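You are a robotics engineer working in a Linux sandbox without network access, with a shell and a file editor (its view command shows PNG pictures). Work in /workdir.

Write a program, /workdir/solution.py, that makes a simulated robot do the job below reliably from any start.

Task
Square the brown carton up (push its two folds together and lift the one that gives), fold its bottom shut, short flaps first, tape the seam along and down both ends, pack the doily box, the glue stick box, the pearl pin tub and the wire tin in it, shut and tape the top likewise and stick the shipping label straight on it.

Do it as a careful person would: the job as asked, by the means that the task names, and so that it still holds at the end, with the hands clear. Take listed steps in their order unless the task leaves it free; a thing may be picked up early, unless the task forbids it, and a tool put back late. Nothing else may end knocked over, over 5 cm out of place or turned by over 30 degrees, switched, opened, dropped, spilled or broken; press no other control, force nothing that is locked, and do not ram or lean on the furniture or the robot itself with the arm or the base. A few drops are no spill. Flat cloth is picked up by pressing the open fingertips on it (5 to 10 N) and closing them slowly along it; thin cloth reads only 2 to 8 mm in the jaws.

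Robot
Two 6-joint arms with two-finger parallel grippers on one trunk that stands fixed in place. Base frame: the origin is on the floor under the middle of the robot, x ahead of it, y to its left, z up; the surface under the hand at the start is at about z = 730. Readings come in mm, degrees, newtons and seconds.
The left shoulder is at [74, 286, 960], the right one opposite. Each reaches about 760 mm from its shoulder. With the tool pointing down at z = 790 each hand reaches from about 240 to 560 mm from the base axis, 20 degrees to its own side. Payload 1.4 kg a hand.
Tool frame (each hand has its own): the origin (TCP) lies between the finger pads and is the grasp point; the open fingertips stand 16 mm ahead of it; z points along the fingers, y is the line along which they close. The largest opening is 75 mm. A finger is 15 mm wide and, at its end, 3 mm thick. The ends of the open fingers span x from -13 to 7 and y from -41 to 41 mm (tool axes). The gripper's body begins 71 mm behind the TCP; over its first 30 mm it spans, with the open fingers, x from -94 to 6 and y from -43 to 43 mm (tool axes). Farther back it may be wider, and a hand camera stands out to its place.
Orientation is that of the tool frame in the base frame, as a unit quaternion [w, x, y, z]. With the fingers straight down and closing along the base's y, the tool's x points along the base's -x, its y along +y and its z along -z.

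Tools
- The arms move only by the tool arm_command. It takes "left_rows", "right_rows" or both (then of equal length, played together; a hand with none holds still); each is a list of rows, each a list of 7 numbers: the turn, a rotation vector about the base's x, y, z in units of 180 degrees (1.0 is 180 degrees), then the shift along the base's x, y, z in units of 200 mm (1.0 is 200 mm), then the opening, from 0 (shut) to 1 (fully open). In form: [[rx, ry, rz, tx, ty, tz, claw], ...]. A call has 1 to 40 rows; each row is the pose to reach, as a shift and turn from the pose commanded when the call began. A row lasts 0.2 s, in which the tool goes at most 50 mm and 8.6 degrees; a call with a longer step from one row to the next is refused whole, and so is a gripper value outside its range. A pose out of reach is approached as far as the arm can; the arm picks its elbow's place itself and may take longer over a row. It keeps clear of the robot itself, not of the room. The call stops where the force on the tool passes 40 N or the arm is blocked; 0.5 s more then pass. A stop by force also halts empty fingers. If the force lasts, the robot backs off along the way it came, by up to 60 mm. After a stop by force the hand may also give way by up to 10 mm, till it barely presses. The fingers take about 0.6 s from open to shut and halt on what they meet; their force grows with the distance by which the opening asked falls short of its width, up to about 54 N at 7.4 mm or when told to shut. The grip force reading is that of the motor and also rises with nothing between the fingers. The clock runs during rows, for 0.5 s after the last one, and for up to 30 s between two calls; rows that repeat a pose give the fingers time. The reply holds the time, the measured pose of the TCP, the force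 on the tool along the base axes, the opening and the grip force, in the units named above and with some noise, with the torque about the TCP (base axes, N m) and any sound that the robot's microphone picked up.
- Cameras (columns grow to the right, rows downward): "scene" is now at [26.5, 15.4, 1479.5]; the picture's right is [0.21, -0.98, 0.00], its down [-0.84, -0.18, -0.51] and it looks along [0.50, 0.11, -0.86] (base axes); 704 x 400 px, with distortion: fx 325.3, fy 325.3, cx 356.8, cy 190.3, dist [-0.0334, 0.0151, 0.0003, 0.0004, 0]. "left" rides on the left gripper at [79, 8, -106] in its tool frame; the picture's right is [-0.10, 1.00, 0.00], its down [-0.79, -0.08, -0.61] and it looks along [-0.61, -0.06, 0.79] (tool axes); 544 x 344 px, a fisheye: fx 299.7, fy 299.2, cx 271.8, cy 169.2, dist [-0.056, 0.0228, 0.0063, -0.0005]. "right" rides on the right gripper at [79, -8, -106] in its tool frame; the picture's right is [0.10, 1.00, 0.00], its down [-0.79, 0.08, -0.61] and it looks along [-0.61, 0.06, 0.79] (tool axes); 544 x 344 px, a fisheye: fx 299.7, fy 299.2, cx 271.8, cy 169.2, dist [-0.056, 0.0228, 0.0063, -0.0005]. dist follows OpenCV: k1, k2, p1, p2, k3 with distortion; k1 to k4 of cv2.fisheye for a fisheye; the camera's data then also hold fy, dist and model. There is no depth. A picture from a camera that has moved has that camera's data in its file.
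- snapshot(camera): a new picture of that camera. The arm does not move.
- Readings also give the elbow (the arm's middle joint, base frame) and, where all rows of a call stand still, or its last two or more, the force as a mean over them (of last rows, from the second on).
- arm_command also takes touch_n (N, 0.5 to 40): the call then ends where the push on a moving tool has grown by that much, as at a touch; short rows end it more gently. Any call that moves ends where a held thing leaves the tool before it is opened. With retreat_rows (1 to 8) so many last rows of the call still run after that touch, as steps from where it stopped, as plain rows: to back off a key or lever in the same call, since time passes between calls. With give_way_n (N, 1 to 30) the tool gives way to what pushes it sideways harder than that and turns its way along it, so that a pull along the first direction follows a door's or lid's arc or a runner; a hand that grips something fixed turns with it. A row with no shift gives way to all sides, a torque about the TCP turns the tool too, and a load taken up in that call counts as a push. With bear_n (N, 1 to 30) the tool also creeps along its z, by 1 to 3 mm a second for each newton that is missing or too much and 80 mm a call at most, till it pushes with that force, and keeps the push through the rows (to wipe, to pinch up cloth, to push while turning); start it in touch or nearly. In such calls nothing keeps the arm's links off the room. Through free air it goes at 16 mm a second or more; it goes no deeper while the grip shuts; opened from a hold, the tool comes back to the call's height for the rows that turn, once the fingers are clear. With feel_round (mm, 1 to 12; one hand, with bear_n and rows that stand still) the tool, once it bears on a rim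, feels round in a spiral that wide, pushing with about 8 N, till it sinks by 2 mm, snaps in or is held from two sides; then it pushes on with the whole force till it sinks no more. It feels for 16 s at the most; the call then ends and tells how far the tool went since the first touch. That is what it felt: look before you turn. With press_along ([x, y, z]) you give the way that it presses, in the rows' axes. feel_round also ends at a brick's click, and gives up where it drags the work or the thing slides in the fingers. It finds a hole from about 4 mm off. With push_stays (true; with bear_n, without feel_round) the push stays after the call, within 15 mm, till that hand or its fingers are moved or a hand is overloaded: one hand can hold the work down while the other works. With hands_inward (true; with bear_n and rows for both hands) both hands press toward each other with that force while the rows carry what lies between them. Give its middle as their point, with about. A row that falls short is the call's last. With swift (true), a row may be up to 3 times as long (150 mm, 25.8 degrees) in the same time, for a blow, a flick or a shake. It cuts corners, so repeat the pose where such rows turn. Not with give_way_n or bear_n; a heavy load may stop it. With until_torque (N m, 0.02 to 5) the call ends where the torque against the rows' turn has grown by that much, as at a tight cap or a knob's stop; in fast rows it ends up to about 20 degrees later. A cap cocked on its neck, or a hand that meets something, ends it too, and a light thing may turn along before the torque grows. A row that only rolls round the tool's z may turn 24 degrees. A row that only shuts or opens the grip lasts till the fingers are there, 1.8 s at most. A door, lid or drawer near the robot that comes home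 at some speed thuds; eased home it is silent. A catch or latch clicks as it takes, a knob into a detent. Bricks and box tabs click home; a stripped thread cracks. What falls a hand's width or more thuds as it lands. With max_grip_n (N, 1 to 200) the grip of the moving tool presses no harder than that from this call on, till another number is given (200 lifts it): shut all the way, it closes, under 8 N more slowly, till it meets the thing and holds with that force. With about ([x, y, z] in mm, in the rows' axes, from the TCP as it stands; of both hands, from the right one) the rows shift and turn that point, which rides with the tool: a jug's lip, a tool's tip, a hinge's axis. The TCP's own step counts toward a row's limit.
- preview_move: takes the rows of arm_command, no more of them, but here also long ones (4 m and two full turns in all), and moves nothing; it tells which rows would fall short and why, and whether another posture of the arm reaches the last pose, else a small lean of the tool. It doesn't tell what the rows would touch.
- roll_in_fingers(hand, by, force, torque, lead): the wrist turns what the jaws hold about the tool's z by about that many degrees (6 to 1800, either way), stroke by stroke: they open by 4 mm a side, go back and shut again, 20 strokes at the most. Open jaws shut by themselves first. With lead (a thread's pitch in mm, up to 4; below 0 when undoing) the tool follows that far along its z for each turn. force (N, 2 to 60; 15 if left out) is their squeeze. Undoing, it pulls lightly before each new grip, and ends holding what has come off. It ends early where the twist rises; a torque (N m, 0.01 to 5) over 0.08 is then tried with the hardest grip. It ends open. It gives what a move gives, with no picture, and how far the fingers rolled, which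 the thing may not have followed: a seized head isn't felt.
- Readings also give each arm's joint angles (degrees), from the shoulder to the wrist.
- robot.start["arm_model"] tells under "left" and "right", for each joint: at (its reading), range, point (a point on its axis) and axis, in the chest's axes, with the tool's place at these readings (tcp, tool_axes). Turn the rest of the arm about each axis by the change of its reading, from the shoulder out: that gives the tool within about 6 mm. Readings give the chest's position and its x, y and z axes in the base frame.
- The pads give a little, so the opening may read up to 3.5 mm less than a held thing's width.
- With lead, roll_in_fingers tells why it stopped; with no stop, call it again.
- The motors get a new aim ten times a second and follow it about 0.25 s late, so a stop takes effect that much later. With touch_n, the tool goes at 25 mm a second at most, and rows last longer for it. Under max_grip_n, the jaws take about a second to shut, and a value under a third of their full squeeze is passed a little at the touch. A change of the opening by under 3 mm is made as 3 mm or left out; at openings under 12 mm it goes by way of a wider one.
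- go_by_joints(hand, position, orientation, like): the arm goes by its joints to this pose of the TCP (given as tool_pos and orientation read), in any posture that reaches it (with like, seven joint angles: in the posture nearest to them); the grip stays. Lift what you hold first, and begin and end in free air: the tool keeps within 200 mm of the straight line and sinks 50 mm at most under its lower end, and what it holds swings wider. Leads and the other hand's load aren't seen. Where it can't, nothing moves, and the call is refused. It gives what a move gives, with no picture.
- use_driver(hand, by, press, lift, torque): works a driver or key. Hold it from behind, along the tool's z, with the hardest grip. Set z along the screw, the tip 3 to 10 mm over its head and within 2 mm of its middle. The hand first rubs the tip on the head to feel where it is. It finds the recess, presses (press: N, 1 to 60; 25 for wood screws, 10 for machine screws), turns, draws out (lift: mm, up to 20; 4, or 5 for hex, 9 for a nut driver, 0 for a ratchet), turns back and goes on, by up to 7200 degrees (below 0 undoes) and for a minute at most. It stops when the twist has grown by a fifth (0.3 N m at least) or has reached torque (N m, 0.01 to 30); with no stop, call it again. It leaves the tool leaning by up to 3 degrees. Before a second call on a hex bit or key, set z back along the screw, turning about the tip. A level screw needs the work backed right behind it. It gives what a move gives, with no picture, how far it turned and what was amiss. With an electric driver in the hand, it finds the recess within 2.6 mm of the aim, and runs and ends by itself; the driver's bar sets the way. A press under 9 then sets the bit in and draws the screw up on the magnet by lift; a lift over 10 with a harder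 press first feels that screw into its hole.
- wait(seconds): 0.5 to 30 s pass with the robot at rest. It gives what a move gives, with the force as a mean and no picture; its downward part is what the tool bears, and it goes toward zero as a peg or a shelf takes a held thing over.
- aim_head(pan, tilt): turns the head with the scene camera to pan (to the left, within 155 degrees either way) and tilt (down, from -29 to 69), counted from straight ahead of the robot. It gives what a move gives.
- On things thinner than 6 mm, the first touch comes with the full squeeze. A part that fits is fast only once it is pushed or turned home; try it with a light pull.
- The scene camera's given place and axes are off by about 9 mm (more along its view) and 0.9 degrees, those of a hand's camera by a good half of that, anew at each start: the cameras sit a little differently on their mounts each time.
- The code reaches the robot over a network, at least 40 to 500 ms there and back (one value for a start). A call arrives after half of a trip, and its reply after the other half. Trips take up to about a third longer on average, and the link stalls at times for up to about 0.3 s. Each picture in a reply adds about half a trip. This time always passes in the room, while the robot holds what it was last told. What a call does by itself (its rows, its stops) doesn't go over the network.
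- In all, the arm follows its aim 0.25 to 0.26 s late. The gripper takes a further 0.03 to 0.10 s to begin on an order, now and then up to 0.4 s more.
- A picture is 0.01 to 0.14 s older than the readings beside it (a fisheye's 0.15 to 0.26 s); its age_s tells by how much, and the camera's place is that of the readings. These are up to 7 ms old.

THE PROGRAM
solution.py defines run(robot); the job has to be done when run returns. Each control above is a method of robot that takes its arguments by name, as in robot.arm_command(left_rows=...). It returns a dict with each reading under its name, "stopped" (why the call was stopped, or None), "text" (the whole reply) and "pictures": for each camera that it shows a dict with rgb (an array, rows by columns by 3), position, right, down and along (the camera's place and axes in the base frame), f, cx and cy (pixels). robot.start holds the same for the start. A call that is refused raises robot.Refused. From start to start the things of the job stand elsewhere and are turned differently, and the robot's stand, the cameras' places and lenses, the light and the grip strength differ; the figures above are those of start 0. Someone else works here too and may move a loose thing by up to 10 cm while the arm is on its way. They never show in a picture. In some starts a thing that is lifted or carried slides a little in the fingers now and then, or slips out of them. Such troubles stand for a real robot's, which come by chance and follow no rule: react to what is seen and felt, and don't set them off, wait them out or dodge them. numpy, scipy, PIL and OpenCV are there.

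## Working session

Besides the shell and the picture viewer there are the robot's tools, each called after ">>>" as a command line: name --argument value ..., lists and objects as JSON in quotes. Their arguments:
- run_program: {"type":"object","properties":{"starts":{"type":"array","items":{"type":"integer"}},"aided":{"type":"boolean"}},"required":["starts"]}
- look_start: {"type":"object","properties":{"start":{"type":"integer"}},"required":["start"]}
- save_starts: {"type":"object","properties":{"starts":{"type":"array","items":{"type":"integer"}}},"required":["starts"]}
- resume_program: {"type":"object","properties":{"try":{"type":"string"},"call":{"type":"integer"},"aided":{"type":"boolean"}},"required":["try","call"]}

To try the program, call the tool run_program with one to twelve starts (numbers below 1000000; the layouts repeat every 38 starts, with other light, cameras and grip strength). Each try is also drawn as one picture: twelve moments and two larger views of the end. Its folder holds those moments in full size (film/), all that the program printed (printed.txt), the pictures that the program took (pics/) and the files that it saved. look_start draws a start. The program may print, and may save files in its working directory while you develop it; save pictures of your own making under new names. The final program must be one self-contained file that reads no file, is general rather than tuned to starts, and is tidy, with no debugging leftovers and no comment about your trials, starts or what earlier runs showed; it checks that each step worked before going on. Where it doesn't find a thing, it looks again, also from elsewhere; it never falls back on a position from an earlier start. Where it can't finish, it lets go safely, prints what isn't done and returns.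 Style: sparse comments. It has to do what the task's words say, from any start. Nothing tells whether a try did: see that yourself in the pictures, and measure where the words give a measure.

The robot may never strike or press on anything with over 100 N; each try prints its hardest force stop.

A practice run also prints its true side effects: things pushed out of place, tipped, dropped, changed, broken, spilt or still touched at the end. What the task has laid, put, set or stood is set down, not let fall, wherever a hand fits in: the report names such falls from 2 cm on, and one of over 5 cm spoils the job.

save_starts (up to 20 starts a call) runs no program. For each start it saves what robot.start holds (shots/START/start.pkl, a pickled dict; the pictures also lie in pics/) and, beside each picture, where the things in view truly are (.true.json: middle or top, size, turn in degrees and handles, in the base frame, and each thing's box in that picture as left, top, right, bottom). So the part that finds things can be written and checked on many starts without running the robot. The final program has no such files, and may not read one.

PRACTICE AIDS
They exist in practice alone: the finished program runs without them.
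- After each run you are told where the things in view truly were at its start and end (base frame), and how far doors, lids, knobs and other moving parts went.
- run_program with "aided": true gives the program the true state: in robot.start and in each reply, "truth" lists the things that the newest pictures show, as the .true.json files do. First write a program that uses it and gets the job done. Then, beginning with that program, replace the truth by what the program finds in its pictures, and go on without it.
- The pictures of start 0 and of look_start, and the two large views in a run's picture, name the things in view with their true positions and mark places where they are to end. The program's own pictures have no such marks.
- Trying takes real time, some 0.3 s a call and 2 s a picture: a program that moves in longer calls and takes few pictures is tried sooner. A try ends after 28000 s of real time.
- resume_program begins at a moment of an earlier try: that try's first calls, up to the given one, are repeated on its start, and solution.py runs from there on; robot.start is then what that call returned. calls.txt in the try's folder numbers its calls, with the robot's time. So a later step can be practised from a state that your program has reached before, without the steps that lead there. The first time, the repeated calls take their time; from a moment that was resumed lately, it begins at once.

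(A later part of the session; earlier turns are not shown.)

```bash
cd /workdir/dev; cat pack.py main.py
```

```text
from tape import *

HAND_FOR = {DOILIES: 'left', GLUE: 'left', TUB: 'right', TIN: 'right'}
# In the carton: the middle along and across, the height of the bed, and the hand's pitch and roll.
BED = {GLUE: (-24, 37, FLOOR, -3, 18), DOILIES: (-32, -20, FLOOR, -3, -8),
       TIN: (-66, -16, FLOOR + 32, -4, -3), TUB: (-11, -16, FLOOR + 32, -2, -3)}
OFF_CENTRE = {GLUE: (17, 6, -5), DOILIES: (25,), TUB: (0,), TIN: (0,)}
GRIP_HEIGHT = {GLUE: 23, DOILIES: 30, TUB: 29, TIN: 24}
UPRIGHT, ANY_PITCH = (-3, 2, 7), (-25, -15, -3, *range(5, 51, 5), 53, 56, 58)


def wide(name):
    return min(75, SIZE[name][1] + 22)


def paper_on(view, c, yaw):
    """The largest pale patch on the shut carton's top: its turn against the carton, and its size in labels."""
    top = np.stack(np.meshgrid(np.arange(-96, 97), np.arange(-68, 69), [LOW + 2]), -1)[:, :, 0]
    px = view.cam.project(c + top @ turn(Z, yaw).T).astype(np.float32)
    pale = cv2.remap(view.cam.warmth, px[..., 0], px[..., 1], cv2.INTER_LINEAR) < 0.6
    rims = cv2.findContours(cv2.morphologyEx(pale.astype(np.uint8), cv2.MORPH_OPEN, np.ones((5, 5))), cv2.RETR_EXTERNAL, cv2.CHAIN_APPROX_NONE)[0]
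    if not rims:
        return 0.0, 0.0
    rim = max(rims, key=cv2.contourArea)
    return wrap(cv2.minAreaRect(rim)[2], 90), cv2.contourArea(rim) / (114 * 76)


class Packer(Dragger):
    held = None  # the item in a hand: its name, and its middle and axes in the tool's frame

    def grasps(self, name, c, yaw, pitches, blocks):
        """The hand's poses for taking an item at this place among these prisms, the best first."""
        kin = self.rig.kin[HAND_FOR[name]]
        ahead = bearing(c - kin.base)
        found = []
        for way, pitch in product(ahead + np.arange(-90, 91, 15) if name in ROUND else (yaw, yaw + 180), pitches):
            R = down(way, pitch)
            offsets = (-2, -7, -12, -16) if pitch > 15 else OFF_CENTRE[name]
            for off in offsets:
                p = c + heading(way) * off + Z * max(GRIP_HEIGHT[name], pitch - 31)
                margin = kin.margin(p, R)
                spare = heading(ahead) * (12 if pitch < 50 else 0)  # a stretched arm isn't where it reads
                if margin > 5 and kin.margin(p + Z * 45 + spare, R) > 2:
                    room = min(clearance(p + Z * up, R, wide(name), blocks) for up in (0, 45))
                    if room > 3:
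                        found.append((min(margin, 18) + 2 * min(room, 14) - abs(pitch + 3) / 2 - abs(wrap(way - ahead)) / 30
                                      - (2.5 if pitch > 15 else 1) * (offsets[0] - off), p, R))
                        break
        return [g[1:] for g in sorted(found, key=lambda g: -g[0])]

    def take(self, name, p, R):
        rig, h = self.rig, HAND_FOR[name]
        c, yaw = self.eyes.places[name]
        high = max(170, self.eyes.blocks(POSTER)[:, 6].max() + 20)
        rig.follow({h: [(*rig.eased(h, above(p, high), R), 75), rig.eased(h, above(p, 90), R, 6), (p + Z * 45, R)]}, step=40, spin=8)
        seen, turned = self.eyes.confirm(h, name, np.interp(-R[2, 2], (0.6, 0.9), (0.3, 0.75)))
        T = turn(Z, 0 if name in ROUND else turned - yaw)
        p, R = seen + T @ (p - c), T @ R
        aim = p + rig.lag(h) * [1, 1, 0]
        if not rig.feel(h, [(aim + Z * 35, R, wide(name)), (aim, R, wide(name))], 12, 7):
            rig.settle(h, p, step=4, touch_n=12)
        if rig.pose(h)[0][2] > p[2] + 7:
            raise Upset(f'the hand met something over the {name}')
        rig.grip(h, 0, 7)
        rig.grip(h, 0, 18)
        if not -8 < rig.opening(h) - SIZE[name][1] < 4:
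            raise Upset(f"the {name} isn't in the fingers")
        p, R = rig.pose(h)
        self.eyes.places[name] = seen, bearing(R[:, 1]) - 90
        self.held = name, R.T @ (seen + Z * SIZE[name][2] / 2 - p) * [1, 0, 1], R.T @ turn(Z, self.eyes.places[name][1])
        rig.move(h, p + Z * 25, R, step=12, carrying=True)

    def holding(self, c, yaw):
        """The hand's pose with the held item standing at this place."""
        name, middle, frame_in_hand = self.held
        R = turn(Z, yaw) @ frame_in_hand.T
        return c + Z * SIZE[name][2] / 2 - R @ middle, R

    def headroom(self, goal):
        """The least height at which the held item gets to a pose of the hand, or None."""
        name, middle, frame_in_hand = self.held
        h = HAND_FOR[name]
        blocks = self.eyes.blocks(name)
        base = block(0, 0, *SIZE[name][:2], *[-SIZE[name][2] / 2] * 2) @ frame_in_hand.T + middle
        start = self.rig.aim[h][0] - Z * 25, self.rig.aim[h][1]
        for up in (25, 50, 75, 95):
            way = [(p + Z * up, R) for p, R in (blend(start, goal, t) for t in np.linspace(0, 1, 9))]
            if all(self.rig.kin[h].margin(p, R) > 1 and clearance(p, R, SIZE[name][1], blocks) > 3
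                   and gaps(p + base @ R.T, blocks).min() > 6 for p, R in way[1:]):
                return up
        return None

    def spot(self, room, later):
        """A place (c, yaw, height on the way) for the held item, where it can best be taken from among the later prisms."""
        name = self.held[0]
        kin, blocks = self.rig.kin[HAND_FOR[name]], self.eyes.blocks(name)
        here, spots = self.eyes.places[name][0], []
        for c in GRID[::4, ::4][room[::4, ::4] > SIZE[name][1] / 2 + 10]:
            reach = np.linalg.norm((c - kin.base)[:2])
            for aside in (0, -30, 30, -60, 60) if 230 < reach < 660 else ():
                yaw = bearing(c - kin.base) + aside
                free = room[cells(footprint(prisms(name, c, yaw), 30))].min()
                if free > 8:
                    spots.append((np.linalg.norm(c - here) / 5 + 2 * max(0, reach - 500) + 2 * max(0, 290 - c[0])
                                  + 2 * max(0, 32 - free) + abs(aside) / 4, c, yaw))
        usable = []
        for _, c, yaw in sorted(spots, key=lambda s: s[0])[:800]:
            p, R = self.holding(c, yaw)
            if kin.margin(p, R) > 6 and clearance(p, R, wide(name), blocks) > 5 and (up := self.headroom((p, R))):
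                usable.append((c, yaw, up))
                if self.grasps(name, c, yaw, UPRIGHT, later):
                    return usable[-1]
                if len(usable) > 40:
                    break
        return usable[0] if usable else None

    def set_down(self, c, yaw, up):
        rig, name = self.rig, self.held[0]
        h = HAND_FOR[name]
        p, R = self.holding(c, yaw)
        rig.follow({h: [(rig.aim[h][0] + Z * (up - 25), rig.aim[h][1]), (p + Z * up, R), (p + Z * 15, R)]}, step=25, carrying=True)
        rig.feel(h, [(p - Z * 3, R)], 6, 9, 4)
        rig.grip(h, wide(name))
        self.held = None
        self.eyes.places[name] = c, yaw
        rig.rise(h, 120)

    def relocate(self, name, avoid, later):
        """Moves an item to bare table outside the prisms to avoid; returns whether it could."""
        eyes = self.eyes
        eyes.survey([name])
        c, yaw = eyes.places[name]
        own = gaps(GRID, prisms(name, c, yaw)) < 32
        room = room_in((eyes.bare | own & eyes.extent) & (gaps(GRID, np.vstack([avoid, eyes.blocks(name)])) > 10))
        ways = self.grasps(name, c, yaw, ANY_PITCH, eyes.blocks(name))
        if not ways:
            return False
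        self.take(name, *ways[0])
        spot = self.spot(room, later)
        self.set_down(*spot or (*eyes.places[name], 25))
        self.home(HAND_FOR[name])
        return spot is not None

    def draw_out(self, name):
        """Draws an item that can't be picked up well to where it can; returns whether it could."""
        blocks = self.eyes.blocks(name)
        c, yaw = self.eyes.places[name]
        u, v = (axis * np.sign(axis[0]) * (side / 2 - 12) for axis, side in zip(axes(yaw), SIZE[name]))
        for pitches, off in product((UPRIGHT, ANY_PITCH[::2]), (0 * Z, u, -u, u + v)):
            if plan := self.drag_plan(name, c + off + Z * SIZE[name][2],
                                      lambda *at: self.grasps(name, *at, pitches, blocks), blocks):
                self.drag(name, *plan)
                self.home()
                return True
        return False

    def stow(self, c, yaw, check):
        """Lowers the held item into the open carton."""
        rig = self.rig
        name, middle, frame_in_hand = self.held
        h = HAND_FOR[name]
        u, v = axes(yaw)
        along, across, bed, pitch, roll = BED[name]
        R = turn(u, roll) @ down(yaw, pitch)
        along += OFF_CENTRE[name][0] - np.clip(-np.dot(frame_in_hand[:, 0], middle), min(OFF_CENTRE[name]), OFF_CENTRE[name][0])
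        low = np.abs((R @ frame_in_hand)[2]) @ vec(*SIZE[name]) / 2
        p = c + u * along + v * across + Z * (bed + low) - R @ middle

        def over(height):
            aside = v * across * np.interp(height, (0, 20, 130), (0, -0.1, -0.9))
            aside -= u * np.dot(p - c, u) * np.interp(height, (0, 60), (0, 0.12))
            lean = turn(u, roll * np.interp(height, (35, 130), (1, 0)))
            return rig.eased(h, p + Z * height + aside, lean @ down(yaw, pitch * np.interp(height, (45, 100), (1, 0))), 6)

        top = 190 - bed
        rig.follow({h: [rig.eased(h, rig.aim[h][0] * [1, 1, 0] + Z * (p[2] + top + 10), rig.aim[h][1]), over(top)]}, carrying=True)
        check()
        rig.follow({h: [over(height) for height in (150, 130, 100, 70, 45)]}, step=14, carrying=True)
        p = p + rig.lag(h) * [0.7, 0.7, 0]
        rig.feel(h, [over(height) for height in (25, 12, -4)], 8, 16)
        if rig.pose(h)[0][2] > p[2] + 14:
            rig.follow({h: [over(height) for height in (45, 70, 100, 130, top)]}, step=20, carrying=True)
            raise Upset(f'the {name} caught on something in the carton')
        rig.grip(h, SIZE[name][1] + 8)
        self.held = None
        rig.follow({h: [over(height) for height in (20, 45, 70, 100, 130, top)]}, step=20)

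    def packed(self, name, c, yaw):
        """Whether the hand's camera shows the item in the carton; if so, it is struck off the things on the table."""
        rig, h = self.rig, HAND_FOR[name]
        rig.move(h, *rig.eased(h, c + Z * 215 - heading(yaw) * 40, down(yaw), 6), 75, step=40)
        view = self.eyes.view(h)
        self.home(h)
        inside = c + block(0, 0, LENGTH, WIDTH, FLOOR, SHORT_HEIGHT) @ turn(Z, yaw).T
        colour, pts = PARTS[name][0]
        if view.inside(colour, inside)[0] > 0.15 * view.inside(colour, c + pts)[2]:
            del self.eyes.places[name]
        return name not in self.eyes.places


class Labeller(Hands):
    def pinch(self, centre, way, pitch):
        """The left hand's pose, jaws above each other, on the near end of a label that points this way."""
        u, v = axes(way)
        R = down(way + 40, pitch) @ turn(Z, 90)
        return centre - u * 44 - v * 15 - R[:, 2] * 13, R

    def take_label(self):
        """Returns the hand's pitch, and its pose in the label's frame."""
        rig, eyes = self.rig, self.eyes
        c, yaw = eyes.places[LABEL]
        pitch = max(range(64, 50, -3), key=lambda pitch: min(rig.kin['left'].margin(*self.pinch(c + Z * 75, yaw + 90, pitch)), 8))
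        p, R = self.pinch(c + Z * 75, yaw + 90, pitch)
        ahead = heading(yaw + 130)
        rig.follow({'left': [(*rig.eased('left', p - ahead * 70 + Z * 90, R), 50), (p - ahead * 50 + Z * 20, R)]}, step=40, spin=8)
        c, yaw = eyes.confirm('left', LABEL, 0.4)
        p, R = self.pinch(c + Z * 75, yaw + 90, pitch)
        rig.move('left', p - ahead * 25 + Z * 5, R, 26, step=8)
        rig.move('left', p + rig.lag('left'), step=5, touch_n=10)
        rig.grip('left', 0)
        u, T = heading(yaw + 90), turn(Z, yaw + 90)
        p, R = rig.pose('left')
        hold = T.T @ (p - c - Z * 75) * [1, 1, 0] + Z * 13 * math.cos(math.radians(pitch)), T.T @ R
        rig.follow({'left': [(p + Z * up - u * back, R) for up, back in ((8, 20), (28, 60), (110, 70))]}, step=8)
        return hold

    def lay_label(self, c, yaw, hold):
        """Lays the held label on the carton's top, far end first, and pins it with the right hand."""
        rig = self.rig
        u, v = axes(yaw)
        T = turn(Z, yaw)
        middle = c - v * 22 + Z * (LOW + BOARD / 2)
        p, R = middle + T @ hold[0] + Z * 7 - u * 10 - v * 4, T @ hold[1]
        upright_hand = down(yaw + 90, 12, 12)

        def finger(along, across, up, force=0):
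            tip = middle + u * along + v * across + Z * up
            return *self.press('right', tip - upright_hand[:, 2] * 16, upright_hand, -Z * force, tip), 0

        rig.follow({'left': [rig.eased('left', p + Z * 125 + u * 20, R, 6), (p + Z * 80 + u * 20, R)]}, step=25)
        rig.follow({'left': [(p + Z * up + u * ahead, R) for up, ahead in ((60, 14), (40, 8), (20, 2), (2, 0))]}, step=8)
        rig.follow({'right': [finger(60, -20, 110), finger(28, 0, 25)]}, step=40)
        rig.move('right', *finger(28, 0, 4, 5), step=6)
        self.bear('right', 8)
        back = -heading(yaw + 40)
        rig.follow({'left': [(p + Z * 5, R, 12)] * 2})
        rig.follow({'left': [(p + back * away + Z * up, R) for away, up in ((15, 6), (40, 8), (70, 50))]}, step=6)

        def holder(up, force=0):
            R, tip = down(yaw, 32, -40), middle - u * 80 + v * 75 + Z * up
            return *self.press('left', tip - R[:, 2] * 16, R, -Z * force, tip), 0

        rig.follow({'left': [(p + back * 60 + v * 90 + Z * 90, R), holder(70), holder(15)]})
        rig.move('left', *holder(6, 12), step=6)
        self.bear('left', 12)
        level = np.dot(rig.pose('right')[0] + upright_hand[:, 2] * 16 - middle, Z)
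        path = []
        for across in (0, -15, 15, -30, 30):
            for along in (52, -52):
                path += [finger(0, across, level + 8), finger(0, across, level, 5), finger(along, across, level, 5),
                         finger(along, across, level + 8)]
        rig.follow({'right': [finger(28, 0, level + 8), *path, finger(0, 0, 50)]}, step=14)
        rig.follow({'left': [holder(40)]})
from pack import *


class Job(Folder, Taper, Packer, Labeller):
    def __init__(self, rig):
        super().__init__(rig, Eyes(rig))
        self.carton = None  # its place and skew when last seen
        self.gun_home = self.gun_park = None
        self.gathered = set()

    def attempt(self, step, *args, times=7):
        """Runs a step again, from a fresh look, as often as it is upset."""
        for _ in range(times):
            try:
                return step(*args)
            except Upset as upset:
                reason = str(upset)
                self.withdraw()
        raise Stuck(reason)

    def withdraw(self):
        """Puts down what is held, frees the fingers and brings both hands home."""
        rig = self.rig
        for _ in range(3):
            try:
                rig.wait(1.5)
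                if self.held and rig.opening(HAND_FOR[self.held[0]]) > SIZE[self.held[0]][1] - 8:
                    h, (c, way) = HAND_FOR[self.held[0]], self.eyes.places[self.held[0]]
                    p, R = self.holding(c, way)
                    rig.follow({h: [rig.eased(h, p + Z * max(25, rig.aim[h][0][2] - p[2]), R), (p + Z * 25, R)]})
                    self.set_down(c, way, 25)
                self.held = None
                if self.hold and rig.opening('right') > 10:
                    rig.rise('right', 80)
                    self.park_gun()
                self.hold_gun(None)
                rig.follow({h: [(*rig.pose(h), min(75, rig.opening(h) + 12))] * 2 for h in HANDS}, max_grip_n=200)
                rig.follow({h: [rig.eased(h, p + (Z * 30 - R[:, 2] * 25) * share, R, 6) if p[2] < 990 else (p, R) for share in (0.3, 1)]
                            for h in HANDS for p, R in [rig.aim[h]]}, step=12)
                return self.home()
            except Upset:
                continue

    def fitted(self, shape, view, loose=()):
        """A shape of the carton fitted to the picture, near its last place or else wherever there is card."""
        eyes = self.eyes
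        found = eyes.carton(shape, [self.carton], loose, view)
        if found[4] < 0.6:
            c, yaw, skew = self.carton
            middle = corners(shape(*self.carton, *[loose][:len(loose) > 0])).mean(0)
            blobs = [at for at, _ in view.blobs('card', middle[2] - TABLE, 1500) if eyes.on_table(at)]
            for at in blobs:
                guesses = [(c + (at - middle) * [1, 1, 0], yaw + more, skew) for more in (-30, 0, 30)]
                guesses += [(c, yaw, other) for other in (2, 30, 80) if shape is lying]
                found = max(found, eyes.carton(shape, guesses, loose, view), key=lambda fit: fit[4])
        return found

    def see(self, shape, loose=()):
        """Looks whether the carton has this shape, and keeps its place if so."""
        found = self.fitted(shape, self.eyes.look(), loose)
        if found[4] < (0.3 if self.snagged or self.half_shut else 0.45):
            return None
        self.carton = found[:3]
        return found

    def standing(self, level, flaps, goal=None):
        """Where the upright carton is; it is brought to the goal first if it stands far from that."""
        for _ in range(3):
            found = self.see(lambda c, yaw, skew, flaps: upright(c, yaw, skew, level, flaps), flaps)
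            if not found:
                raise Upset("the carton doesn't stand as it should")
            c, yaw, skew = self.carton
            self.eyes.places[CARTON] = c, yaw
            if goal is None or (apart((c, yaw), (goal, YAW)) < (vec(15, 6) if goal is FINISH else vec(26, 9))).all():
                return found
            self.slide(c, yaw, goal, level - 40, lambda: self.eyes.expect(lambda *at: upright(*at, level, flaps), c, yaw, skew))
            self.carton = goal, YAW, skew
            self.home()
        raise Upset("the carton can't be brought to its place")

    def at_packing(self, name):
        """The prisms that will stand about when this item is packed."""
        gone = list(BED)[:list(BED).index(name) + 1]
        gun = prisms(GUN, *self.gun_park or self.gun_home)
        return np.vstack([self.eyes.blocks(*gone, GUN, FLAT, CARTON), gun, prisms(CARTON, PACKING, YAW)])

    def make_way(self, zone, gather=False):
        """Moves the items out of the zone; with gather, also those that couldn't be taken from straight above."""
        eyes = self.eyes
        items = [name for name in SIZE if name in eyes.places]
        eyes.survey(items)
        for last in (False, True):
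            for name in sorted(items, key=lambda name: eyes.places[name][0][0]):
                inside = gaps(footprint(prisms(name, *eyes.places[name])), zone).min() < 10
                if inside or gather and name not in self.gathered and not self.grasps(name, *eyes.places[name], UPRIGHT, self.at_packing(name)):
                    if self.relocate(name, zone, self.at_packing(name)):
                        self.gathered.add(name)
                    elif inside and last:
                        raise (Upset if self.draw_out(name) else Stuck)(f"the {name} can't be moved out of the way")

    def get_ready(self):
        eyes = self.eyes
        self.home()
        eyes.survey([FLAT])
        eyes.calibrate()
        eyes.survey([FLAT, GUN, LABEL, POSTER, *SIZE])
        self.gun_home = eyes.places[GUN]
        self.carton = *eyes.places[FLAT], 2.0

    def squaring_place(self):
        """Near the usual one, with room for the hands beside what must stay where it is."""
        fixed = footprint(self.eyes.blocks(FLAT, *SIZE))
        spots = [(SQUARING[0] + vec(x, y, 0), SQUARING[1] + more) for x in (0, -12, 12) for y in range(0, 121, 10) for more in (0, -6, 6)]
        return max(spots, key=lambda at: 4 * min(gaps(fixed, squaring_zone(*at, 58)).min(), 14) - np.dot(apart(at, SQUARING), (0.3, 1)))

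    def square(self):
        eyes = self.eyes
        for _ in range(5):
            if not self.see(lying):
                raise Stuck("the carton doesn't lie as it should")
            c, yaw, skew = self.carton
            eyes.places[FLAT] = c, yaw
            if skew > 55:
                return
            goal = self.squaring_place()
            way = [prisms(FLAT, c + (goal[0] - c) * t, yaw + (goal[1] - yaw) * t) for t in (0.25, 0.5, 0.75)]
            self.make_way(np.vstack([*way, squaring_zone(*goal, 35), turning_zone()]))
            if (apart((c, yaw), goal) < vec(16, 6)).all():
                self.square_up(c, yaw)
                self.carton = c, yaw, 80.0
            else:
                self.slide_flat(c, yaw, *goal)
                self.carton = *goal, 2.0
            self.home()
        raise Stuck("the carton can't be squared up")

    def stand(self):
        self.eyes.places.pop(FLAT, None)
        if self.see(lying):
            c, yaw, skew = self.carton
            self.stand_up(c, yaw, TALL, BENCH, lambda: self.eyes.expect(lying, c, yaw, skew))
            self.home()
        self.carton = BENCH, YAW, 85.0
        self.standing(TALL, OPEN)

    def shut_flaps(self, level, goal):
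        self.shut(*self.standing(level, OPEN, goal)[:3], level)
        self.home()
        self.carton = *self.carton[:2], 90.0
        self.standing(level, SPRUNG)

    def park(self):
        """Gets the gun to lie, out of the carton's way, so that it can be taken with the grip for taping."""
        eyes = self.eyes
        for _ in range(6):
            gun, lie = eyes.find(GUN), eyes.lies[GUN]
            fixed = eyes.blocks(GUN, *SIZE)
            if self.gun_park and (apart(gun, self.gun_park) < vec(18, 6)).all():
                if lie == GUN:
                    return
                self.take_gun(FLIPPING_GRIP)
                self.flip_gun(gun[1])
                self.lay_gun(self.gun_park)
            elif grips := self.gun_grips(gun, lie, fixed):
                self.gun_park, grip = self.parking(self.gun_park or gun, grips)
                hands = under([gun_grip(gun, grip), gun_grip(self.gun_park, TAPING_GRIP)], 35)
                self.make_way(np.vstack([prisms(GUN, *self.gun_park), prisms(lie, *self.gun_park), hands, turning_zone()]), gather=True)
                self.take_gun(grip)
                self.carry_gun(self.gun_park)
                self.lay_gun(self.gun_park)
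            elif plan := self.drag_plan(GUN, vec(*prisms(lie, *gun)[1, :2], TABLE + 57), lambda *at: self.gun_grips(at, lie, fixed), fixed):
                way = [prisms(lie, gun[0] + plan[-1] * t, gun[1]) for t in np.linspace(0.2, 1, 5)]
                self.make_way(np.vstack([*way, turning_zone()]))
                self.drag(GUN, *plan)
            else:
                break
            self.home()
        raise Stuck("the tape gun can't be got at")

    def park_gun(self):
        p, R = gun_grip(self.gun_park, self.hold)
        self.rig.move('right', *self.rig.eased('right', p + Z * 200, R, 6), carrying=True)
        self.lay_gun(self.gun_park)

    def tape_seam(self, level, goal):
        self.standing(level, SPRUNG)
        self.park()
        c, yaw, _, flaps, _ = self.standing(level, SPRUNG, goal)
        self.take_gun(TAPING_GRIP)
        self.tape(c, yaw, level, flaps)
        self.park_gun()
        self.home()
        if min(self.taped(*self.standing(level, SHUT)[:2], level)) < 0.75:
            raise Upset("the tape doesn't run along the whole seam and down both ends")

    def turn_over(self):
        eyes = self.eyes

        def on_end(*at):
            return upright(*at, TALL, SHUT)

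        for _ in range(10):
            view = eyes.look()
            (c, yaw, skew, _, agreement), shape = max(((self.fitted(shape, view), shape) for shape in (on_end, tipped)),
                                                      key=lambda fit: fit[0][4])
            if agreement < 0.45:
                raise Stuck("the carton doesn't stand as it should")
            self.carton = c, yaw, skew
            if shape is on_end and seam_share(view, c, yaw, TALL) < 0.5:
                return
            check = partial(eyes.expect, shape, c, yaw, skew)
            due, height = (BENCH, 105) if shape is on_end else (HALFWAY, 73)
            if (apart((c, yaw), (due, YAW)) > vec(26, 9)).any():
                self.slide(c, yaw, due, height, check)
            elif shape is on_end:
                self.tip(c, yaw, check)
                due = HALFWAY
            else:
                self.stand_up(c, yaw, LOW, PACKING, check)
                due = PACKING
            self.carton = due, YAW, 90.0
            self.home()
        raise Stuck("the carton can't be turned over")

    def pack(self, name):
        eyes = self.eyes
        for _ in range(6):
            c, yaw, skew = self.standing(LOW, OPEN, PACKING)[:3]
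            if not eyes.note(eyes.look(), name) or gaps(eyes.places[name][0], prisms(CARTON, c, yaw)) < 12:
                if self.packed(name, c, yaw):
                    return
                eyes.find(name)
            if ways := self.grasps(name, *eyes.places[name], UPRIGHT, eyes.blocks(name)):
                self.take(name, *ways[0])
                self.stow(c, yaw, lambda: eyes.expect(lambda *at: upright(*at, LOW, OPEN), c, yaw, skew))
                if self.packed(name, c, yaw):
                    return
            elif not self.relocate(name, prisms(CARTON, c, yaw), eyes.blocks(name)) and not self.draw_out(name):
                break
        raise Stuck(f"the {name} can't be brought into the carton")

    def return_gun(self):
        eyes = self.eyes
        self.park()
        blocks = eyes.blocks(GUN)
        for grip in self.gun_grips(eyes.places[GUN], GUN, blocks):
            if self.gun_fits(self.gun_home, grip, blocks) >= 0:
                self.take_gun(grip)
                self.carry_gun(self.gun_home)
                self.lay_gun(self.gun_home)
                self.home()
                if (apart(eyes.find(GUN), self.gun_home) > vec(25, 12)).any():
                    raise Upset("the tape gun isn't back at its place")
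                return

    def label(self):
        eyes = self.eyes
        for _ in range(4):
            turned, share = paper_on(eyes.look(), *self.standing(LOW, SHUT)[:2])
            trace('label', turned, share)
            if share > 0.3:
                if share < 0.85 or abs(turned) > 8:
                    raise Stuck("the label doesn't lie straight on the carton")
                return
            self.standing(LOW, SHUT, FINISH)
            eyes.find(LABEL)
            hold = self.take_label()
            self.see(lambda *at: upright(*at, LOW, SHUT))
            self.lay_label(self.carton[0], self.carton[1] - 2, hold)
            self.home()
        raise Stuck("the label can't be brought onto the carton")

    def steps(self):
        return [('finding the things', self.get_ready),
                ('squaring the carton up', self.square),
                ('standing the carton up', self.stand),
                ('folding the bottom shut', self.shut_flaps, TALL, BENCH),
                ('getting the tape gun ready', self.park),
                ('taping the bottom', self.tape_seam, TALL, BENCH),
                ('turning the carton over', self.turn_over),
                *((f'packing the {name}', self.pack, name) for name in BED),
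                ('folding the top shut', self.shut_flaps, LOW, FINISH),
                ('taping the top', self.tape_seam, LOW, FINISH),
                ('sticking the label on', self.label),
                ('putting the tape gun back', self.return_gun)]


def run(robot):
    job = Job(Rig(robot))
    steps = job.steps()
    for k, (_, *step) in enumerate(steps):
        try:
            job.attempt(*step)
        except Exception as reason:
            with suppress(Exception):
                job.withdraw()
            print(f'Stopped: {reason}. Not done:', ', '.join(step[0] for step in steps[k:]))
            return
    print('The carton is packed, taped and labelled.')
```

```bash
cd /workdir/dev; cat core.py room.py
```

```text
import math
import re
from contextlib import suppress
from functools import partial
from itertools import product
import numpy as np
import cv2
from scipy.spatial.transform import Rotation as Rot

TABLE = 730.0
X, Y, Z = np.eye(3)
HANDS = ('left', 'right')
STIFFNESS = np.array([270.0, 310, 270, 15.5, 12.2, 9.3])  # N m per radian
FLEX = np.array([0, 0.12, 0.05, 0.5, 0.75, 1.0])  # degrees per N m that the motors don't read
LEAST_BEND = 12.0  # of the elbow
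WORKPLACE = np.array([380.0, -50, TABLE])


TRACE = []  # dev


def trace(*a):  # dev
    TRACE and TRACE[0](*a)  # dev


class Upset(Exception):
    """A step went otherwise than planned and may be tried again."""


class Short(Upset):
    """An arm didn't reach a pose."""


class Stuck(Exception):
    """The job can't go on."""


def vec(*a):
    return np.array(a, float)


def unit(v):
    return np.asarray(v, float) / np.linalg.norm(v)


def cross(a, b):
    return vec(a[1] * b[2] - a[2] * b[1], a[2] * b[0] - a[0] * b[2], a[0] * b[1] - a[1] * b[0])


def turn(axis, deg):
    return spin(unit(axis) * deg)


def rotvec(R):
    return Rot.from_matrix(R).as_rotvec()


def angle(R):
    return math.degrees(np.linalg.norm(rotvec(R)))


def spin(degrees):
    return cv2.Rodrigues(np.radians(degrees))[0]


def heading(deg):
    return vec(math.cos(math.radians(deg)), math.sin(math.radians(deg)), 0)


def bearing(v):
    return math.degrees(math.atan2(v[1], v[0]))


def wrap(deg, period=360.0):
    return (deg + period / 2) % period - period / 2


def frame(z, y):
    """Tool axes with the fingers along z, closing as nearly as possible along y."""
    z = unit(z)
    y = unit(y - z * np.dot(y, z))
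    return np.column_stack([cross(y, z), y, z])


def down(yaw=0.0, pitch=0.0, roll=0.0):
    """Fingers down, swung forward by pitch and to the left by roll, the whole turned by yaw."""
    return turn(Z, yaw) @ turn(Y, -pitch) @ turn(X, roll) @ np.diag([-1.0, 1.0, -1.0])


HOME = {'left': (vec(280, 410, 1000), down(0, 15)), 'right': (vec(270, -440, 1000), down(0, 15))}


class Kinematics:
    """Closed-form joint angles of one arm, with the lengths taken from the robot's arm model."""

    def __init__(self, model, chest):
        pt = np.array(model['point']) + chest
        ax = np.array(model['axis'])
        tool = np.array(model['tool_axes'])
        self.sign = np.sign(ax[0][2])
        self.base = vec(pt[0][0], pt[0][1], pt[1][2])
        self.lead = np.linalg.norm((pt[1] - self.base)[:2])
        self.upper = np.linalg.norm(pt[3] - pt[1])
        self.fore = np.linalg.norm(pt[4] - pt[3])
        wrist = pt[6] + ax[6] * np.dot(pt[5] - pt[6], ax[6])
        self.link = np.linalg.norm(wrist - pt[4])
        self.wrist = tool @ (wrist - np.array(model['tcp']) - chest)
        used = [0, 1, 3, 4, 5, 6]
        self.range = np.array(model['range'])[used]
        self.zero = np.zeros(6)
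        self.zero = np.array(model['at'])[used] - self.solve(np.array(model['tcp']) + chest, tool.T)[0]
        self.stretched = self.zero[2] + LEAST_BEND
        self.range[2, 0] = self.stretched - 5
        self.error = np.zeros(12)  # joint offsets, then shift and turn of the arm's base
        self.load = 0.0, np.zeros(3)  # weight in the hand, and its place in the tool's frame

    def solve(self, p, R):
        """Joint angles and the places of shoulder, elbow, wrist pitch and wrist yaw; None if out of reach."""
        w = p + R @ self.wrist
        e = unit((w - self.base) * [1, 1, 0])
        n = cross(Z, e)
        z = R[:, 2]
        d = unit(z - n * np.dot(z, n))
        j4 = w - self.link * d
        s = self.base + self.lead * e
        r, h = np.dot(j4 - s, e), j4[2] - s[2]
        span = math.hypot(r, h)
        if not abs(self.upper - self.fore) + 1 < span < self.upper + self.fore:
            return None, None
        up = math.atan2(h, r) + math.acos((self.upper ** 2 + span ** 2 - self.fore ** 2) / (2 * self.upper * span))
        elbow = s + self.upper * (math.cos(up) * e + math.sin(up) * Z)
        fore = math.atan2(j4[2] - elbow[2], np.dot(j4 - elbow, e))
        dip = math.atan2(d[2], np.dot(d, e))
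        a5 = cross(d, n)
        q = np.degrees([self.sign * math.atan2(e[1], e[0]), -up, up - fore, fore - dip,
                        -self.sign * math.asin(np.dot(z, n)),
                        -self.sign * math.atan2(np.dot(a5, R[:, 1]), np.dot(a5, R[:, 0]))])
        return wrap(q + self.zero), np.array([s, elbow, j4, w])

    def forward(self, q):
        """Tool pose at these joint angles, with each joint's axis and a point on it."""
        q = q - self.zero
        e = heading(self.sign * q[0])
        n = cross(Z, e)
        s = self.base + self.lead * e
        elbow = s + self.upper * turn(n, q[1]) @ e
        j4 = elbow + self.fore * turn(n, q[1] + q[2]) @ e
        d = turn(n, q[1] + q[2] + q[3]) @ e
        w = j4 + self.link * d
        a5 = cross(d, n)
        z = turn(a5, -self.sign * q[4]) @ d
        x = turn(z, self.sign * q[5]) @ a5
        R = np.column_stack([x, cross(z, x), z])
        axes = np.array([self.sign * Z, n, n, n, -self.sign * a5, self.sign * z])
        return w - R @ self.wrist, R, axes, np.array([self.base, s, elbow, j4, w, w])

    def levers(self, q, at):
        """Motion of a point on the tool for each joint's turn (mm per radian)."""
        _, _, axes, points = self.forward(q)
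        return np.cross(axes, at - points)

    def torque(self, q, weight, at):
        p, R = self.forward(q)[:2]
        return self.levers(q, p + R @ at) @ Z * -weight / 1000

    def droop(self, q):
        return FLEX * (self.torque(q, 8.0, vec(-25, 0, -95)) + self.torque(q, *self.load))

    def true(self, p, R, error=None):
        """Where the tool is when the motors read this pose."""
        error = self.error if error is None else error
        q = self.solve(p, R)[0]
        if q is not None:
            p, R = self.forward(q + self.droop(q) + error[:6])[:2]
        T = spin(error[9:])
        return WORKPLACE + T @ (p - WORKPLACE) + error[6:9], T @ R

    def read(self, p, R):
        """What the motors have to be told for the tool to come to this pose."""
        T = spin(self.error[9:]).T
        p, R = WORKPLACE + T @ (p - WORKPLACE - self.error[6:9]), T @ R
        q = self.solve(p, R)[0]
        if q is None:
            return p, R
        q = q - self.error[:6]
        return self.forward(q - self.droop(q) - np.degrees(self.torque(q, *self.load) / STIFFNESS))[:2]

    def within(self, p, R):
        """The place, drawn back if it lies a little beyond the stretched arm."""
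        out = unit((p - self.base) * [1, 1, 0])
        for back in range(20):
            q = self.solve(*self.read(p - out * back, R))[0]
            if q is not None and q[2] > self.stretched:
                return p - out * back
        return p

    def command(self, p, R):
        """What to tell the motors for a pose; the tool is turned as far as the wrist's stops need it."""
        p, R = self.read(self.within(p, R), R)
        for _ in range(8):
            q = self.solve(p, R)[0]
            if q is None:
                raise Short('out of reach')
            allowed = np.r_[q[:3], np.clip(q[3:], self.range[3:, 0] + 1.5, self.range[3:, 1] - 1.5)]
            if np.abs(allowed - q).max() < 0.5:
                break
            R = self.forward(allowed)[1]
        return p, R

    def between(self, a, b, t):
        """A pose on the way from a to b; a wide turn takes the way of the joints, which keeps it off their stops."""
        p, R = blend(a, b, t)
        if angle(b[1] @ a[1].T) > 90:
            first, last = self.solve(*a[:2])[0], self.solve(*b[:2])[0]
            if first is not None and last is not None:
                R = self.forward(first + (last - first) * t)[1]
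        return p, R

    def pressing(self, p, R, force, at=None):
        """The pose to command so that the soft joints push with this force while the tool is at (p, R)."""
        q = self.solve(p, R)[0]
        if q is None:
            return p, R
        torque = self.levers(q, p if at is None else at) @ force / 1000
        return self.forward(q + np.degrees(torque / STIFFNESS) + FLEX * torque)[:2]

    def margin(self, p, R):
        """Degrees left to the nearest joint stop (negative: not reachable)."""
        q = self.solve(*self.read(p, R))[0]
        if q is None:
            return -99.0
        return float(np.minimum(q - self.range[:, 0], self.range[:, 1] - q).min())


class Camera:
    """A picture with its lens and its pose (columns of R: right, down, along)."""

    def __init__(self, pic, name=None):
        self.name = name
        self.rgb = np.asarray(pic['rgb'])
        self.p = np.array(pic['position'], float)
        self.R = Rot.from_matrix(np.column_stack([pic['right'], pic['down'], pic['along']])).as_matrix()
        self.given = self.p, self.R
        self.K = np.array([[pic['f'], 0, pic['cx']], [0, pic.get('fy', pic['f']), pic['cy']], [0, 0, 1.0]])
        self.dist = np.array(pic.get('dist', np.zeros(5)), float)
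        self.fisheye = pic.get('model') == 'fisheye'

    def project(self, pts):
        pts = np.asarray(pts, float)
        c = (pts.reshape(-1, 3) - self.p) @ self.R
        k = self.dist
        if self.fisheye:
            r = np.hypot(c[:, 0], c[:, 1]) + 1e-9
            t = np.minimum(np.arctan2(r, c[:, 2]), 1.5)
            xy = c[:, :2] * (t * np.polyval([k[3], k[2], k[1], k[0], 1], t * t) / r)[:, None]
        else:
            x, y = (c[:, :2] / np.maximum(c[:, 2:], 1.0)).T
            s = x * x + y * y
            g = 1 + k[0] * s + k[1] * s * s + k[4] * s ** 3
            xy = np.column_stack([x * g + 2 * k[2] * x * y + k[3] * (s + 2 * x * x),
                                  y * g + k[2] * (s + 2 * y * y) + 2 * k[3] * x * y])
        return (xy * self.K.diagonal()[:2] + self.K[:2, 2]).reshape(pts.shape[:-1] + (2,))

    def rays(self, px):
        px = np.asarray(px, float)
        if self.fisheye:
            xy = (px.reshape(-1, 2) - self.K[:2, 2]) / self.K.diagonal()[:2]
            r = np.linalg.norm(xy, axis=1) + 1e-9
            t = r.copy()
            for _ in range(12):
                t = r / np.polyval([*self.dist[3::-1], 1], t * t)
            d = np.column_stack([xy * (np.sin(t) / r)[:, None], np.cos(t)])
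        else:
            xy = cv2.undistortPoints(px.reshape(-1, 1, 2), self.K, self.dist).reshape(-1, 2)
            d = np.column_stack([xy, np.ones(len(xy))])
            d /= np.linalg.norm(d, axis=1)[:, None]
        return (d @ self.R.T).reshape(px.shape[:-1] + (3,))

    def on_plane(self, px, z):
        d = self.rays(px)
        return self.p + d * ((z - self.p[2]) / d[..., 2])[..., None]


def blend(a, b, t):
    return a[0] + (b[0] - a[0]) * t, Rot.from_rotvec(rotvec(b[1] @ a[1].T) * t).as_matrix() @ a[1]


def nearest(path, p, R):
    """The pose on a path that is closest to the given one."""
    poses = [blend(a, b, t) for a, b in zip(path, path[1:]) for t in np.linspace(0, 1, 21)]
    return min(poses, key=lambda q: np.sum((q[0] - p) ** 2) + angle(q[1] @ R.T) ** 2)


class Rig:
    """Both arms, driven by absolute poses (p, R) with the opening in mm."""

    def __init__(self, robot):
        self.robot = robot
        self.state = robot.start
        chest = np.array(robot.start['chest position'])
        self.kin = {h: Kinematics(robot.start['arm_model'][h], chest) for h in HANDS}
        self.order = {h: self.reading(h) for h in HANDS}
        self.aim = {h: self.pose(h) for h in HANDS}
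        self.jaws = {h: 75.0 if self.opening(h) > 70 else self.opening(h) for h in HANDS}
        self.lens_error = {name: np.zeros(6) for name in ('scene', *HANDS)}
        self.heard = ''
        self.mount = {}
        for h in HANDS:
            cam, (p, R) = Camera(robot.start['pictures'][h], h), self.reading(h)
            self.mount[h] = R.T @ (cam.p - p), R.T @ cam.R

    def reading(self, h):
        w, x, y, z = self.state[h + '_orientation']
        return np.array(self.state[h + '_tool_pos']), Rot.from_quat([x, y, z, w]).as_matrix()

    def pose(self, h):
        return self.kin[h].true(*self.reading(h))

    def opening(self, h):
        return self.state[h + '_opening']

    def force(self, h):
        return np.array(self.state.get(h + '_mean force', self.state[h + '_ft_force']))

    def snap(self, name):
        if name in HANDS:
            self.wait(0.5)
        cam = Camera(self.robot.snapshot(camera=name)['pictures'][name], name)
        cam.p, cam.R = self.viewpoint(cam, self.lens_error[name])
        return cam

    def viewpoint(self, cam, lens_error, arm_error=None):
        """Where a picture was truly taken from."""
        p, R = cam.given
        if cam.name in HANDS:
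            at, turned = self.mount[cam.name]
            p, R = self.kin[cam.name].true(p - R @ turned.T @ at, R @ turned.T, arm_error)
            p, R = p + R @ at, R @ turned
        return p + R @ lens_error[:3], R @ spin(lens_error[3:])

    def wait(self, seconds):
        self.state = self.robot.wait(seconds=seconds)

    def play(self, tracks, carrying=False, **options):
        """tracks: hand -> one (p, R, opening) a row. Returns whether it ended at a touch that was asked for."""
        count = len(next(iter(tracks.values())))
        first = stops = 0
        while first < count:
            rows, orders = {}, {}
            for h, track in tracks.items():
                p0, R0 = last = self.order[h]
                orders[h] = []
                for p, R, jaws in track[first:first + 40]:
                    goal = self.kin[h].command(p, R)
                    size = max(np.linalg.norm(goal[0] - last[0]) / 49.5, angle(goal[1] @ last[1].T) / 8.5)
                    last = blend(last, goal, 1 / size) if size > 1 else goal
                    orders[h].append((*last, jaws))
                rows[h + '_rows'] = [[*map(float, rotvec(R @ R0.T) / math.pi), *map(float, (p - p0) / 200),
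                                      float(np.clip(jaws / 75, 0, 1))] for p, R, jaws in orders[h]]
            lead = {h: self.order[h][0] - self.reading(h)[0] for h in tracks}
            self.state = self.robot.arm_command(**rows, **options)
            self.heard += str(self.state.get('heard', ''))
            short = [text for key, text in self.state.items() if 'out of reach' in key]
            why = self.state['stopped'] or ' '.join(short)
            touched = 'as much as was asked' in why
            row = re.search(r'row (\d+)', why)
            played = min(int(row[1]), 40) if row else 40
            for h, track in tracks.items():
                done = [(*self.aim[h], self.jaws[h])] + track[first:first + played]
                told = [self.order[h]] + orders[h][:played]
                self.aim[h], self.jaws[h], self.order[h] = done[-1][:2], done[-1][2], told[-1][:2]
                if self.state['stopped']:
                    self.aim[h], self.order[h] = nearest(done[-4:], *self.pose(h)), nearest(told[-4:], *self.reading(h))
                    aside = self.reading(h)[0] - self.order[h][0]
                    gave_way = np.clip(aside - np.clip(aside, -7, 7), -10, 10)
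                    self.aim[h], self.order[h] = ((p + gave_way, R) for p, R in (self.aim[h], self.order[h]))
                elif short:
                    self.aim[h], self.order[h] = (nearest(way[-2:], p + lead[h], R)
                                                  for way, (p, R) in ((done, self.pose(h)), (told, self.reading(h))))
            for h in HANDS:
                if 'now the measured one' in why and (h in tracks or h + ' hand' in why):
                    self.aim[h], self.order[h] = self.pose(h), self.reading(h)
            if touched:
                return True
            miss = re.search(r'short by ([\d.]+) mm', why)
            if not why:
                first += 40
            elif stops < 6 and (float(miss[1]) < 10 if miss else 'held thing left' in why and not carrying):
                rest = {h: track[min(first + played, count) - (not miss):] for h, track in tracks.items()}
                if not all(rest.values()):
                    break
                onward = self.rows_to({h: track[:1] for h, track in rest.items()}, 20.0, 6.0)
                tracks = {h: onward[h] + rest[h][1:] for h in rest}
                first, count, stops = 0, len(next(iter(tracks.values()))), stops + 1
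            else:
                raise (Short if short else Upset)(why)
        return False

    def rows_to(self, paths, step, spin):
        tracks = {h: [] for h in paths}
        last = {h: (*self.aim[h], self.jaws[h]) for h in paths}
        for points in zip(*paths.values()):
            goal = {h: (np.array(w[0], float), w[1], w[2] if len(w) > 2 else last[h][2]) for h, w in zip(paths, points)}
            n = 1
            for h in paths:
                halfway = self.kin[h].between(last[h], goal[h], 0.5)[1]
                turned = angle(halfway @ last[h][1].T) + angle(goal[h][1] @ halfway.T)
                n = max(n, math.ceil(max(np.linalg.norm(goal[h][0] - last[h][0]) / step, turned / spin) - 1e-6))
            for h in paths:
                tracks[h] += [(*self.kin[h].between(last[h], goal[h], k / n), last[h][2] + (goal[h][2] - last[h][2]) * k / n)
                              for k in range(1, n + 1)]
            last = goal
        return tracks

    def follow(self, paths, step=30.0, spin=7.0, **options):
        """paths: hand -> waypoints (p, R[, opening]); the hands pass their waypoints together."""
        return self.play(self.rows_to(paths, step, spin), **options)

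    def move(self, h, p=None, R=None, jaws=None, **options):
        goal = (self.aim[h][0] if p is None else p, self.aim[h][1] if R is None else R,
                self.jaws[h] if jaws is None else jaws)
        return self.follow({h: [goal]}, **options)

    def feel(self, h, path, force, near, step=5.0):
        """Follows a path till the tool touches. Friction can feign a touch, so one not near the end has to repeat itself."""
        for _ in range(4):
            was = self.pose(h)[0]
            touched = self.follow({h: path}, step=step, touch_n=force)
            at = self.pose(h)[0]
            if not touched or at[2] - path[-1][0][2] < near or np.linalg.norm(at - was) < 2.5:
                break
            path = path[-1:]
        return touched

    def eased(self, h, p, R, margin=14):
        """The pose, with the fingers swung away from the shoulder as far as the joints need it."""
        kin = self.kin[h]
        out = unit((p - kin.base) * [1, 1, 0])
        for back in range(0, 200, 15):
            at = p - out * back
            best = max((turn(cross(out, Z), deg) @ R for deg in range(0, 46, 5)), key=lambda R: min(kin.margin(at, R), margin))
            if kin.margin(at, best) > 2:
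                return at, best
        return p, R

    def rise(self, h, height, aside=(0, 0, 0), **options):
        """Straight up at first, then eased."""
        p, R = self.aim[h]
        return self.follow({h: [(p + Z * min(height, 30), R), self.eased(h, p + Z * height + aside, R)]}, **options)

    def home(self, *hands):
        """Brings the hands out of the way, and pins their commanded poses there, which stops have left uncertain."""
        away = [h for h in hands or HANDS if np.linalg.norm(self.aim[h][0] - HOME[h][0]) > 5]
        if away:
            self.follow({h: [self.eased(h, p + Z * max(0, 1000 - p[2]), R), HOME[h]] for h in away for p, R in [self.aim[h]]},
                        step=45, spin=8)
        for h in away:
            p, R = self.order[h]
            with suppress(self.robot.Refused):
                self.state = self.robot.go_by_joints(hand=h, position=p.tolist(), like=self.state[h + '_joint angles'],
                                                     orientation=np.roll(Rot.from_matrix(R).as_quat(), 1).tolist())

    def shift(self, h, by, **options):
        return self.move(h, self.aim[h][0] + by, **options)

    def lag(self, h):
        """What to add to a goal so that the joints' friction leaves the tool on it."""
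        return np.clip(self.aim[h][0] - self.pose(h)[0], -10, 10) * 0.7

    def settle(self, h, p, **options):
        """Makes up for what the joints' friction has left of the way to p."""
        miss = np.clip(p - self.pose(h)[0], -9, 9)
        if np.abs(miss).max() > 2:
            self.shift(h, miss * 0.9, **options)

    def grip(self, h, jaws, force=200):
        return self.play({h: [(*self.aim[h], jaws)] * 2}, max_grip_n=force)
from core import *

LENGTH, WIDTH, HEIGHT, FLAP, BOARD = 200.0, 140.0, 91.0, 70.5, 3.5
SHORT_HEIGHT, FLOOR = 84.0, 7.0
TALL, LOW = 161.5, 92.75  # the upper long hinges, with the lower flaps open and shut
DOILIES, GLUE, TUB, TIN = 'doily box', 'glue stick box', 'pearl pin tub', 'wire tin'
GUN, UPTURNED_GUN, LABEL, POSTER = 'tape gun', 'upturned tape gun', 'shipping label', 'poster'
FLAT, CARTON, FOOT = 'flat carton', 'carton', "carton's foot"
SIZE = {DOILIES: (105, 54, 32), GLUE: (108, 40, 22), TUB: (52, 52, 35), TIN: (51, 51, 26)}
ROUND = (TUB, TIN)
FALLEN = {GUN: (UPTURNED_GUN,)}  # the other ways in which a thing may lie

# Upright prisms in each thing's own frame: middle x and y, turn, length, width, corner radius, height.
SHAPE = {name: [(0, 0, 0, l, w, w / 2 * (name in ROUND), h)] for name, (l, w, h) in SIZE.items()}
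SHAPE[GUN] = [(-89, -17, 0, 128, 24, 0, 48), (36.5, 10, 0, 105, 105, 52, 58), (110, -33, -30, 96, 40, 10, 56)]
SHAPE[UPTURNED_GUN] = np.array(SHAPE[GUN]) * (1, -1, -1, 1, 1, 1, 1)
SHAPE[LABEL] = [(0, 26, 0, 120, 118, 0, 75), (0, 0, 0, 76, 114, 0, 76)]
SHAPE[FLAT] = [(70, 0, 0, 347, 232, 0, 10)]
SHAPE[FOOT] = [(0, 0, 0, 207, 147, 0, 90)]
SHAPE[CARTON] = [(0, 0, 0, 227, 167, 0, 172)]  # with room for its flaps to lean
SHAPE[POSTER] = [(25 + 40 * k, 0, 0, 50, 420, 0, 70 + 70 * k) for k in range(4)]


def axes(yaw):
    return heading(yaw), heading(yaw + 90)


def tilted(a, b, deg):
    return a * math.cos(math.radians(deg)) + b * math.sin(math.radians(deg))


def prisms(name, c, yaw):
    out = np.array(SHAPE[name], float)
    out[:, :2] = c[:2] + out[:, :2] @ turn(Z, yaw)[:2, :2].T
    out[:, 2] += yaw
    return out


def gaps(points, blocks):
    """Distance of each point from the nearest prism."""
    x, y = (points[..., None, :2] - blocks[:, :2]).T
    cos, sin = (f(np.radians(blocks[:, 2])) for f in (np.cos, np.sin))
    a = np.abs(x.T * cos + y.T * sin) - blocks[:, 3] / 2 + blocks[:, 5]
    b = np.abs(y.T * cos - x.T * sin) - blocks[:, 4] / 2 + blocks[:, 5]
    aside = np.hypot(np.maximum(a, 0), np.maximum(b, 0)) + np.minimum(np.maximum(a, b), 0) - blocks[:, 5]
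    return np.maximum(aside, points[..., 2:] - TABLE - blocks[:, 6]).min(-1)


def footprint(blocks, spacing=20):
    """Points on the table that cover the prisms."""
    out = []
    for x, y, yaw, length, width, radius, _ in blocks:
        a, b = np.meshgrid(*(np.linspace(-s / 2, s / 2, int(s / spacing) + 2) for s in (length, width)))
        u, v = axes(yaw)
        pts = vec(x, y, TABLE) + a.reshape(-1, 1) * u + b.reshape(-1, 1) * v
        out.append(pts[gaps(pts, np.array([[x, y, yaw, length, width, radius, 1]])) < 4])
    return np.vstack(out)


def above(p, height):
    """A place on the way down to p, clear of the robot's own stand."""
    return np.maximum(p + Z * height, (245, -999, 0))


def hand_balls(jaws):
    """The hand as spheres (x, y, z, radius) in the tool's frame; the fingertips come first."""
    finger = ((5.5, 14.5, 1.5), (-6.5, 14.5, 1.5), (3, 0, 4), (-20, 0, 4), (0, -22, 7), (-38, -22, 7),
              (-4, -48, 11), (-45, -48, 11), (-84, -52, 11))
    balls = [(x, s * (jaws / 2 + r), z, r) for x, z, r in finger for s in (-1, 1)]
    balls += [(x, y, -71, 11) for x in (-84, -44, -4) for y in (-33, 0, 33)]
    balls += [(79, 0, -119, 17), (40, 0, -117, 8)] + [(-44, 0, z, 34) for z in (-120, -165, -210)]
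    return np.array(balls, float)


def clearance(p, R, jaws, blocks):
    """Room between the hand and the prisms, the robot's own stand and (but for the fingertips) the table."""
    balls = hand_balls(jaws)
    at = p + balls[:, :3] @ R.T
    room = np.minimum(gaps(at, blocks), np.maximum(at[:, 0] - np.interp(at[:, 2], (765, 805), (156, 172)), at[:, 2] - 872))
    room[8:] = np.minimum(room[8:], at[8:, 2] - TABLE)
    return float((room - balls[:, 3]).min())
```

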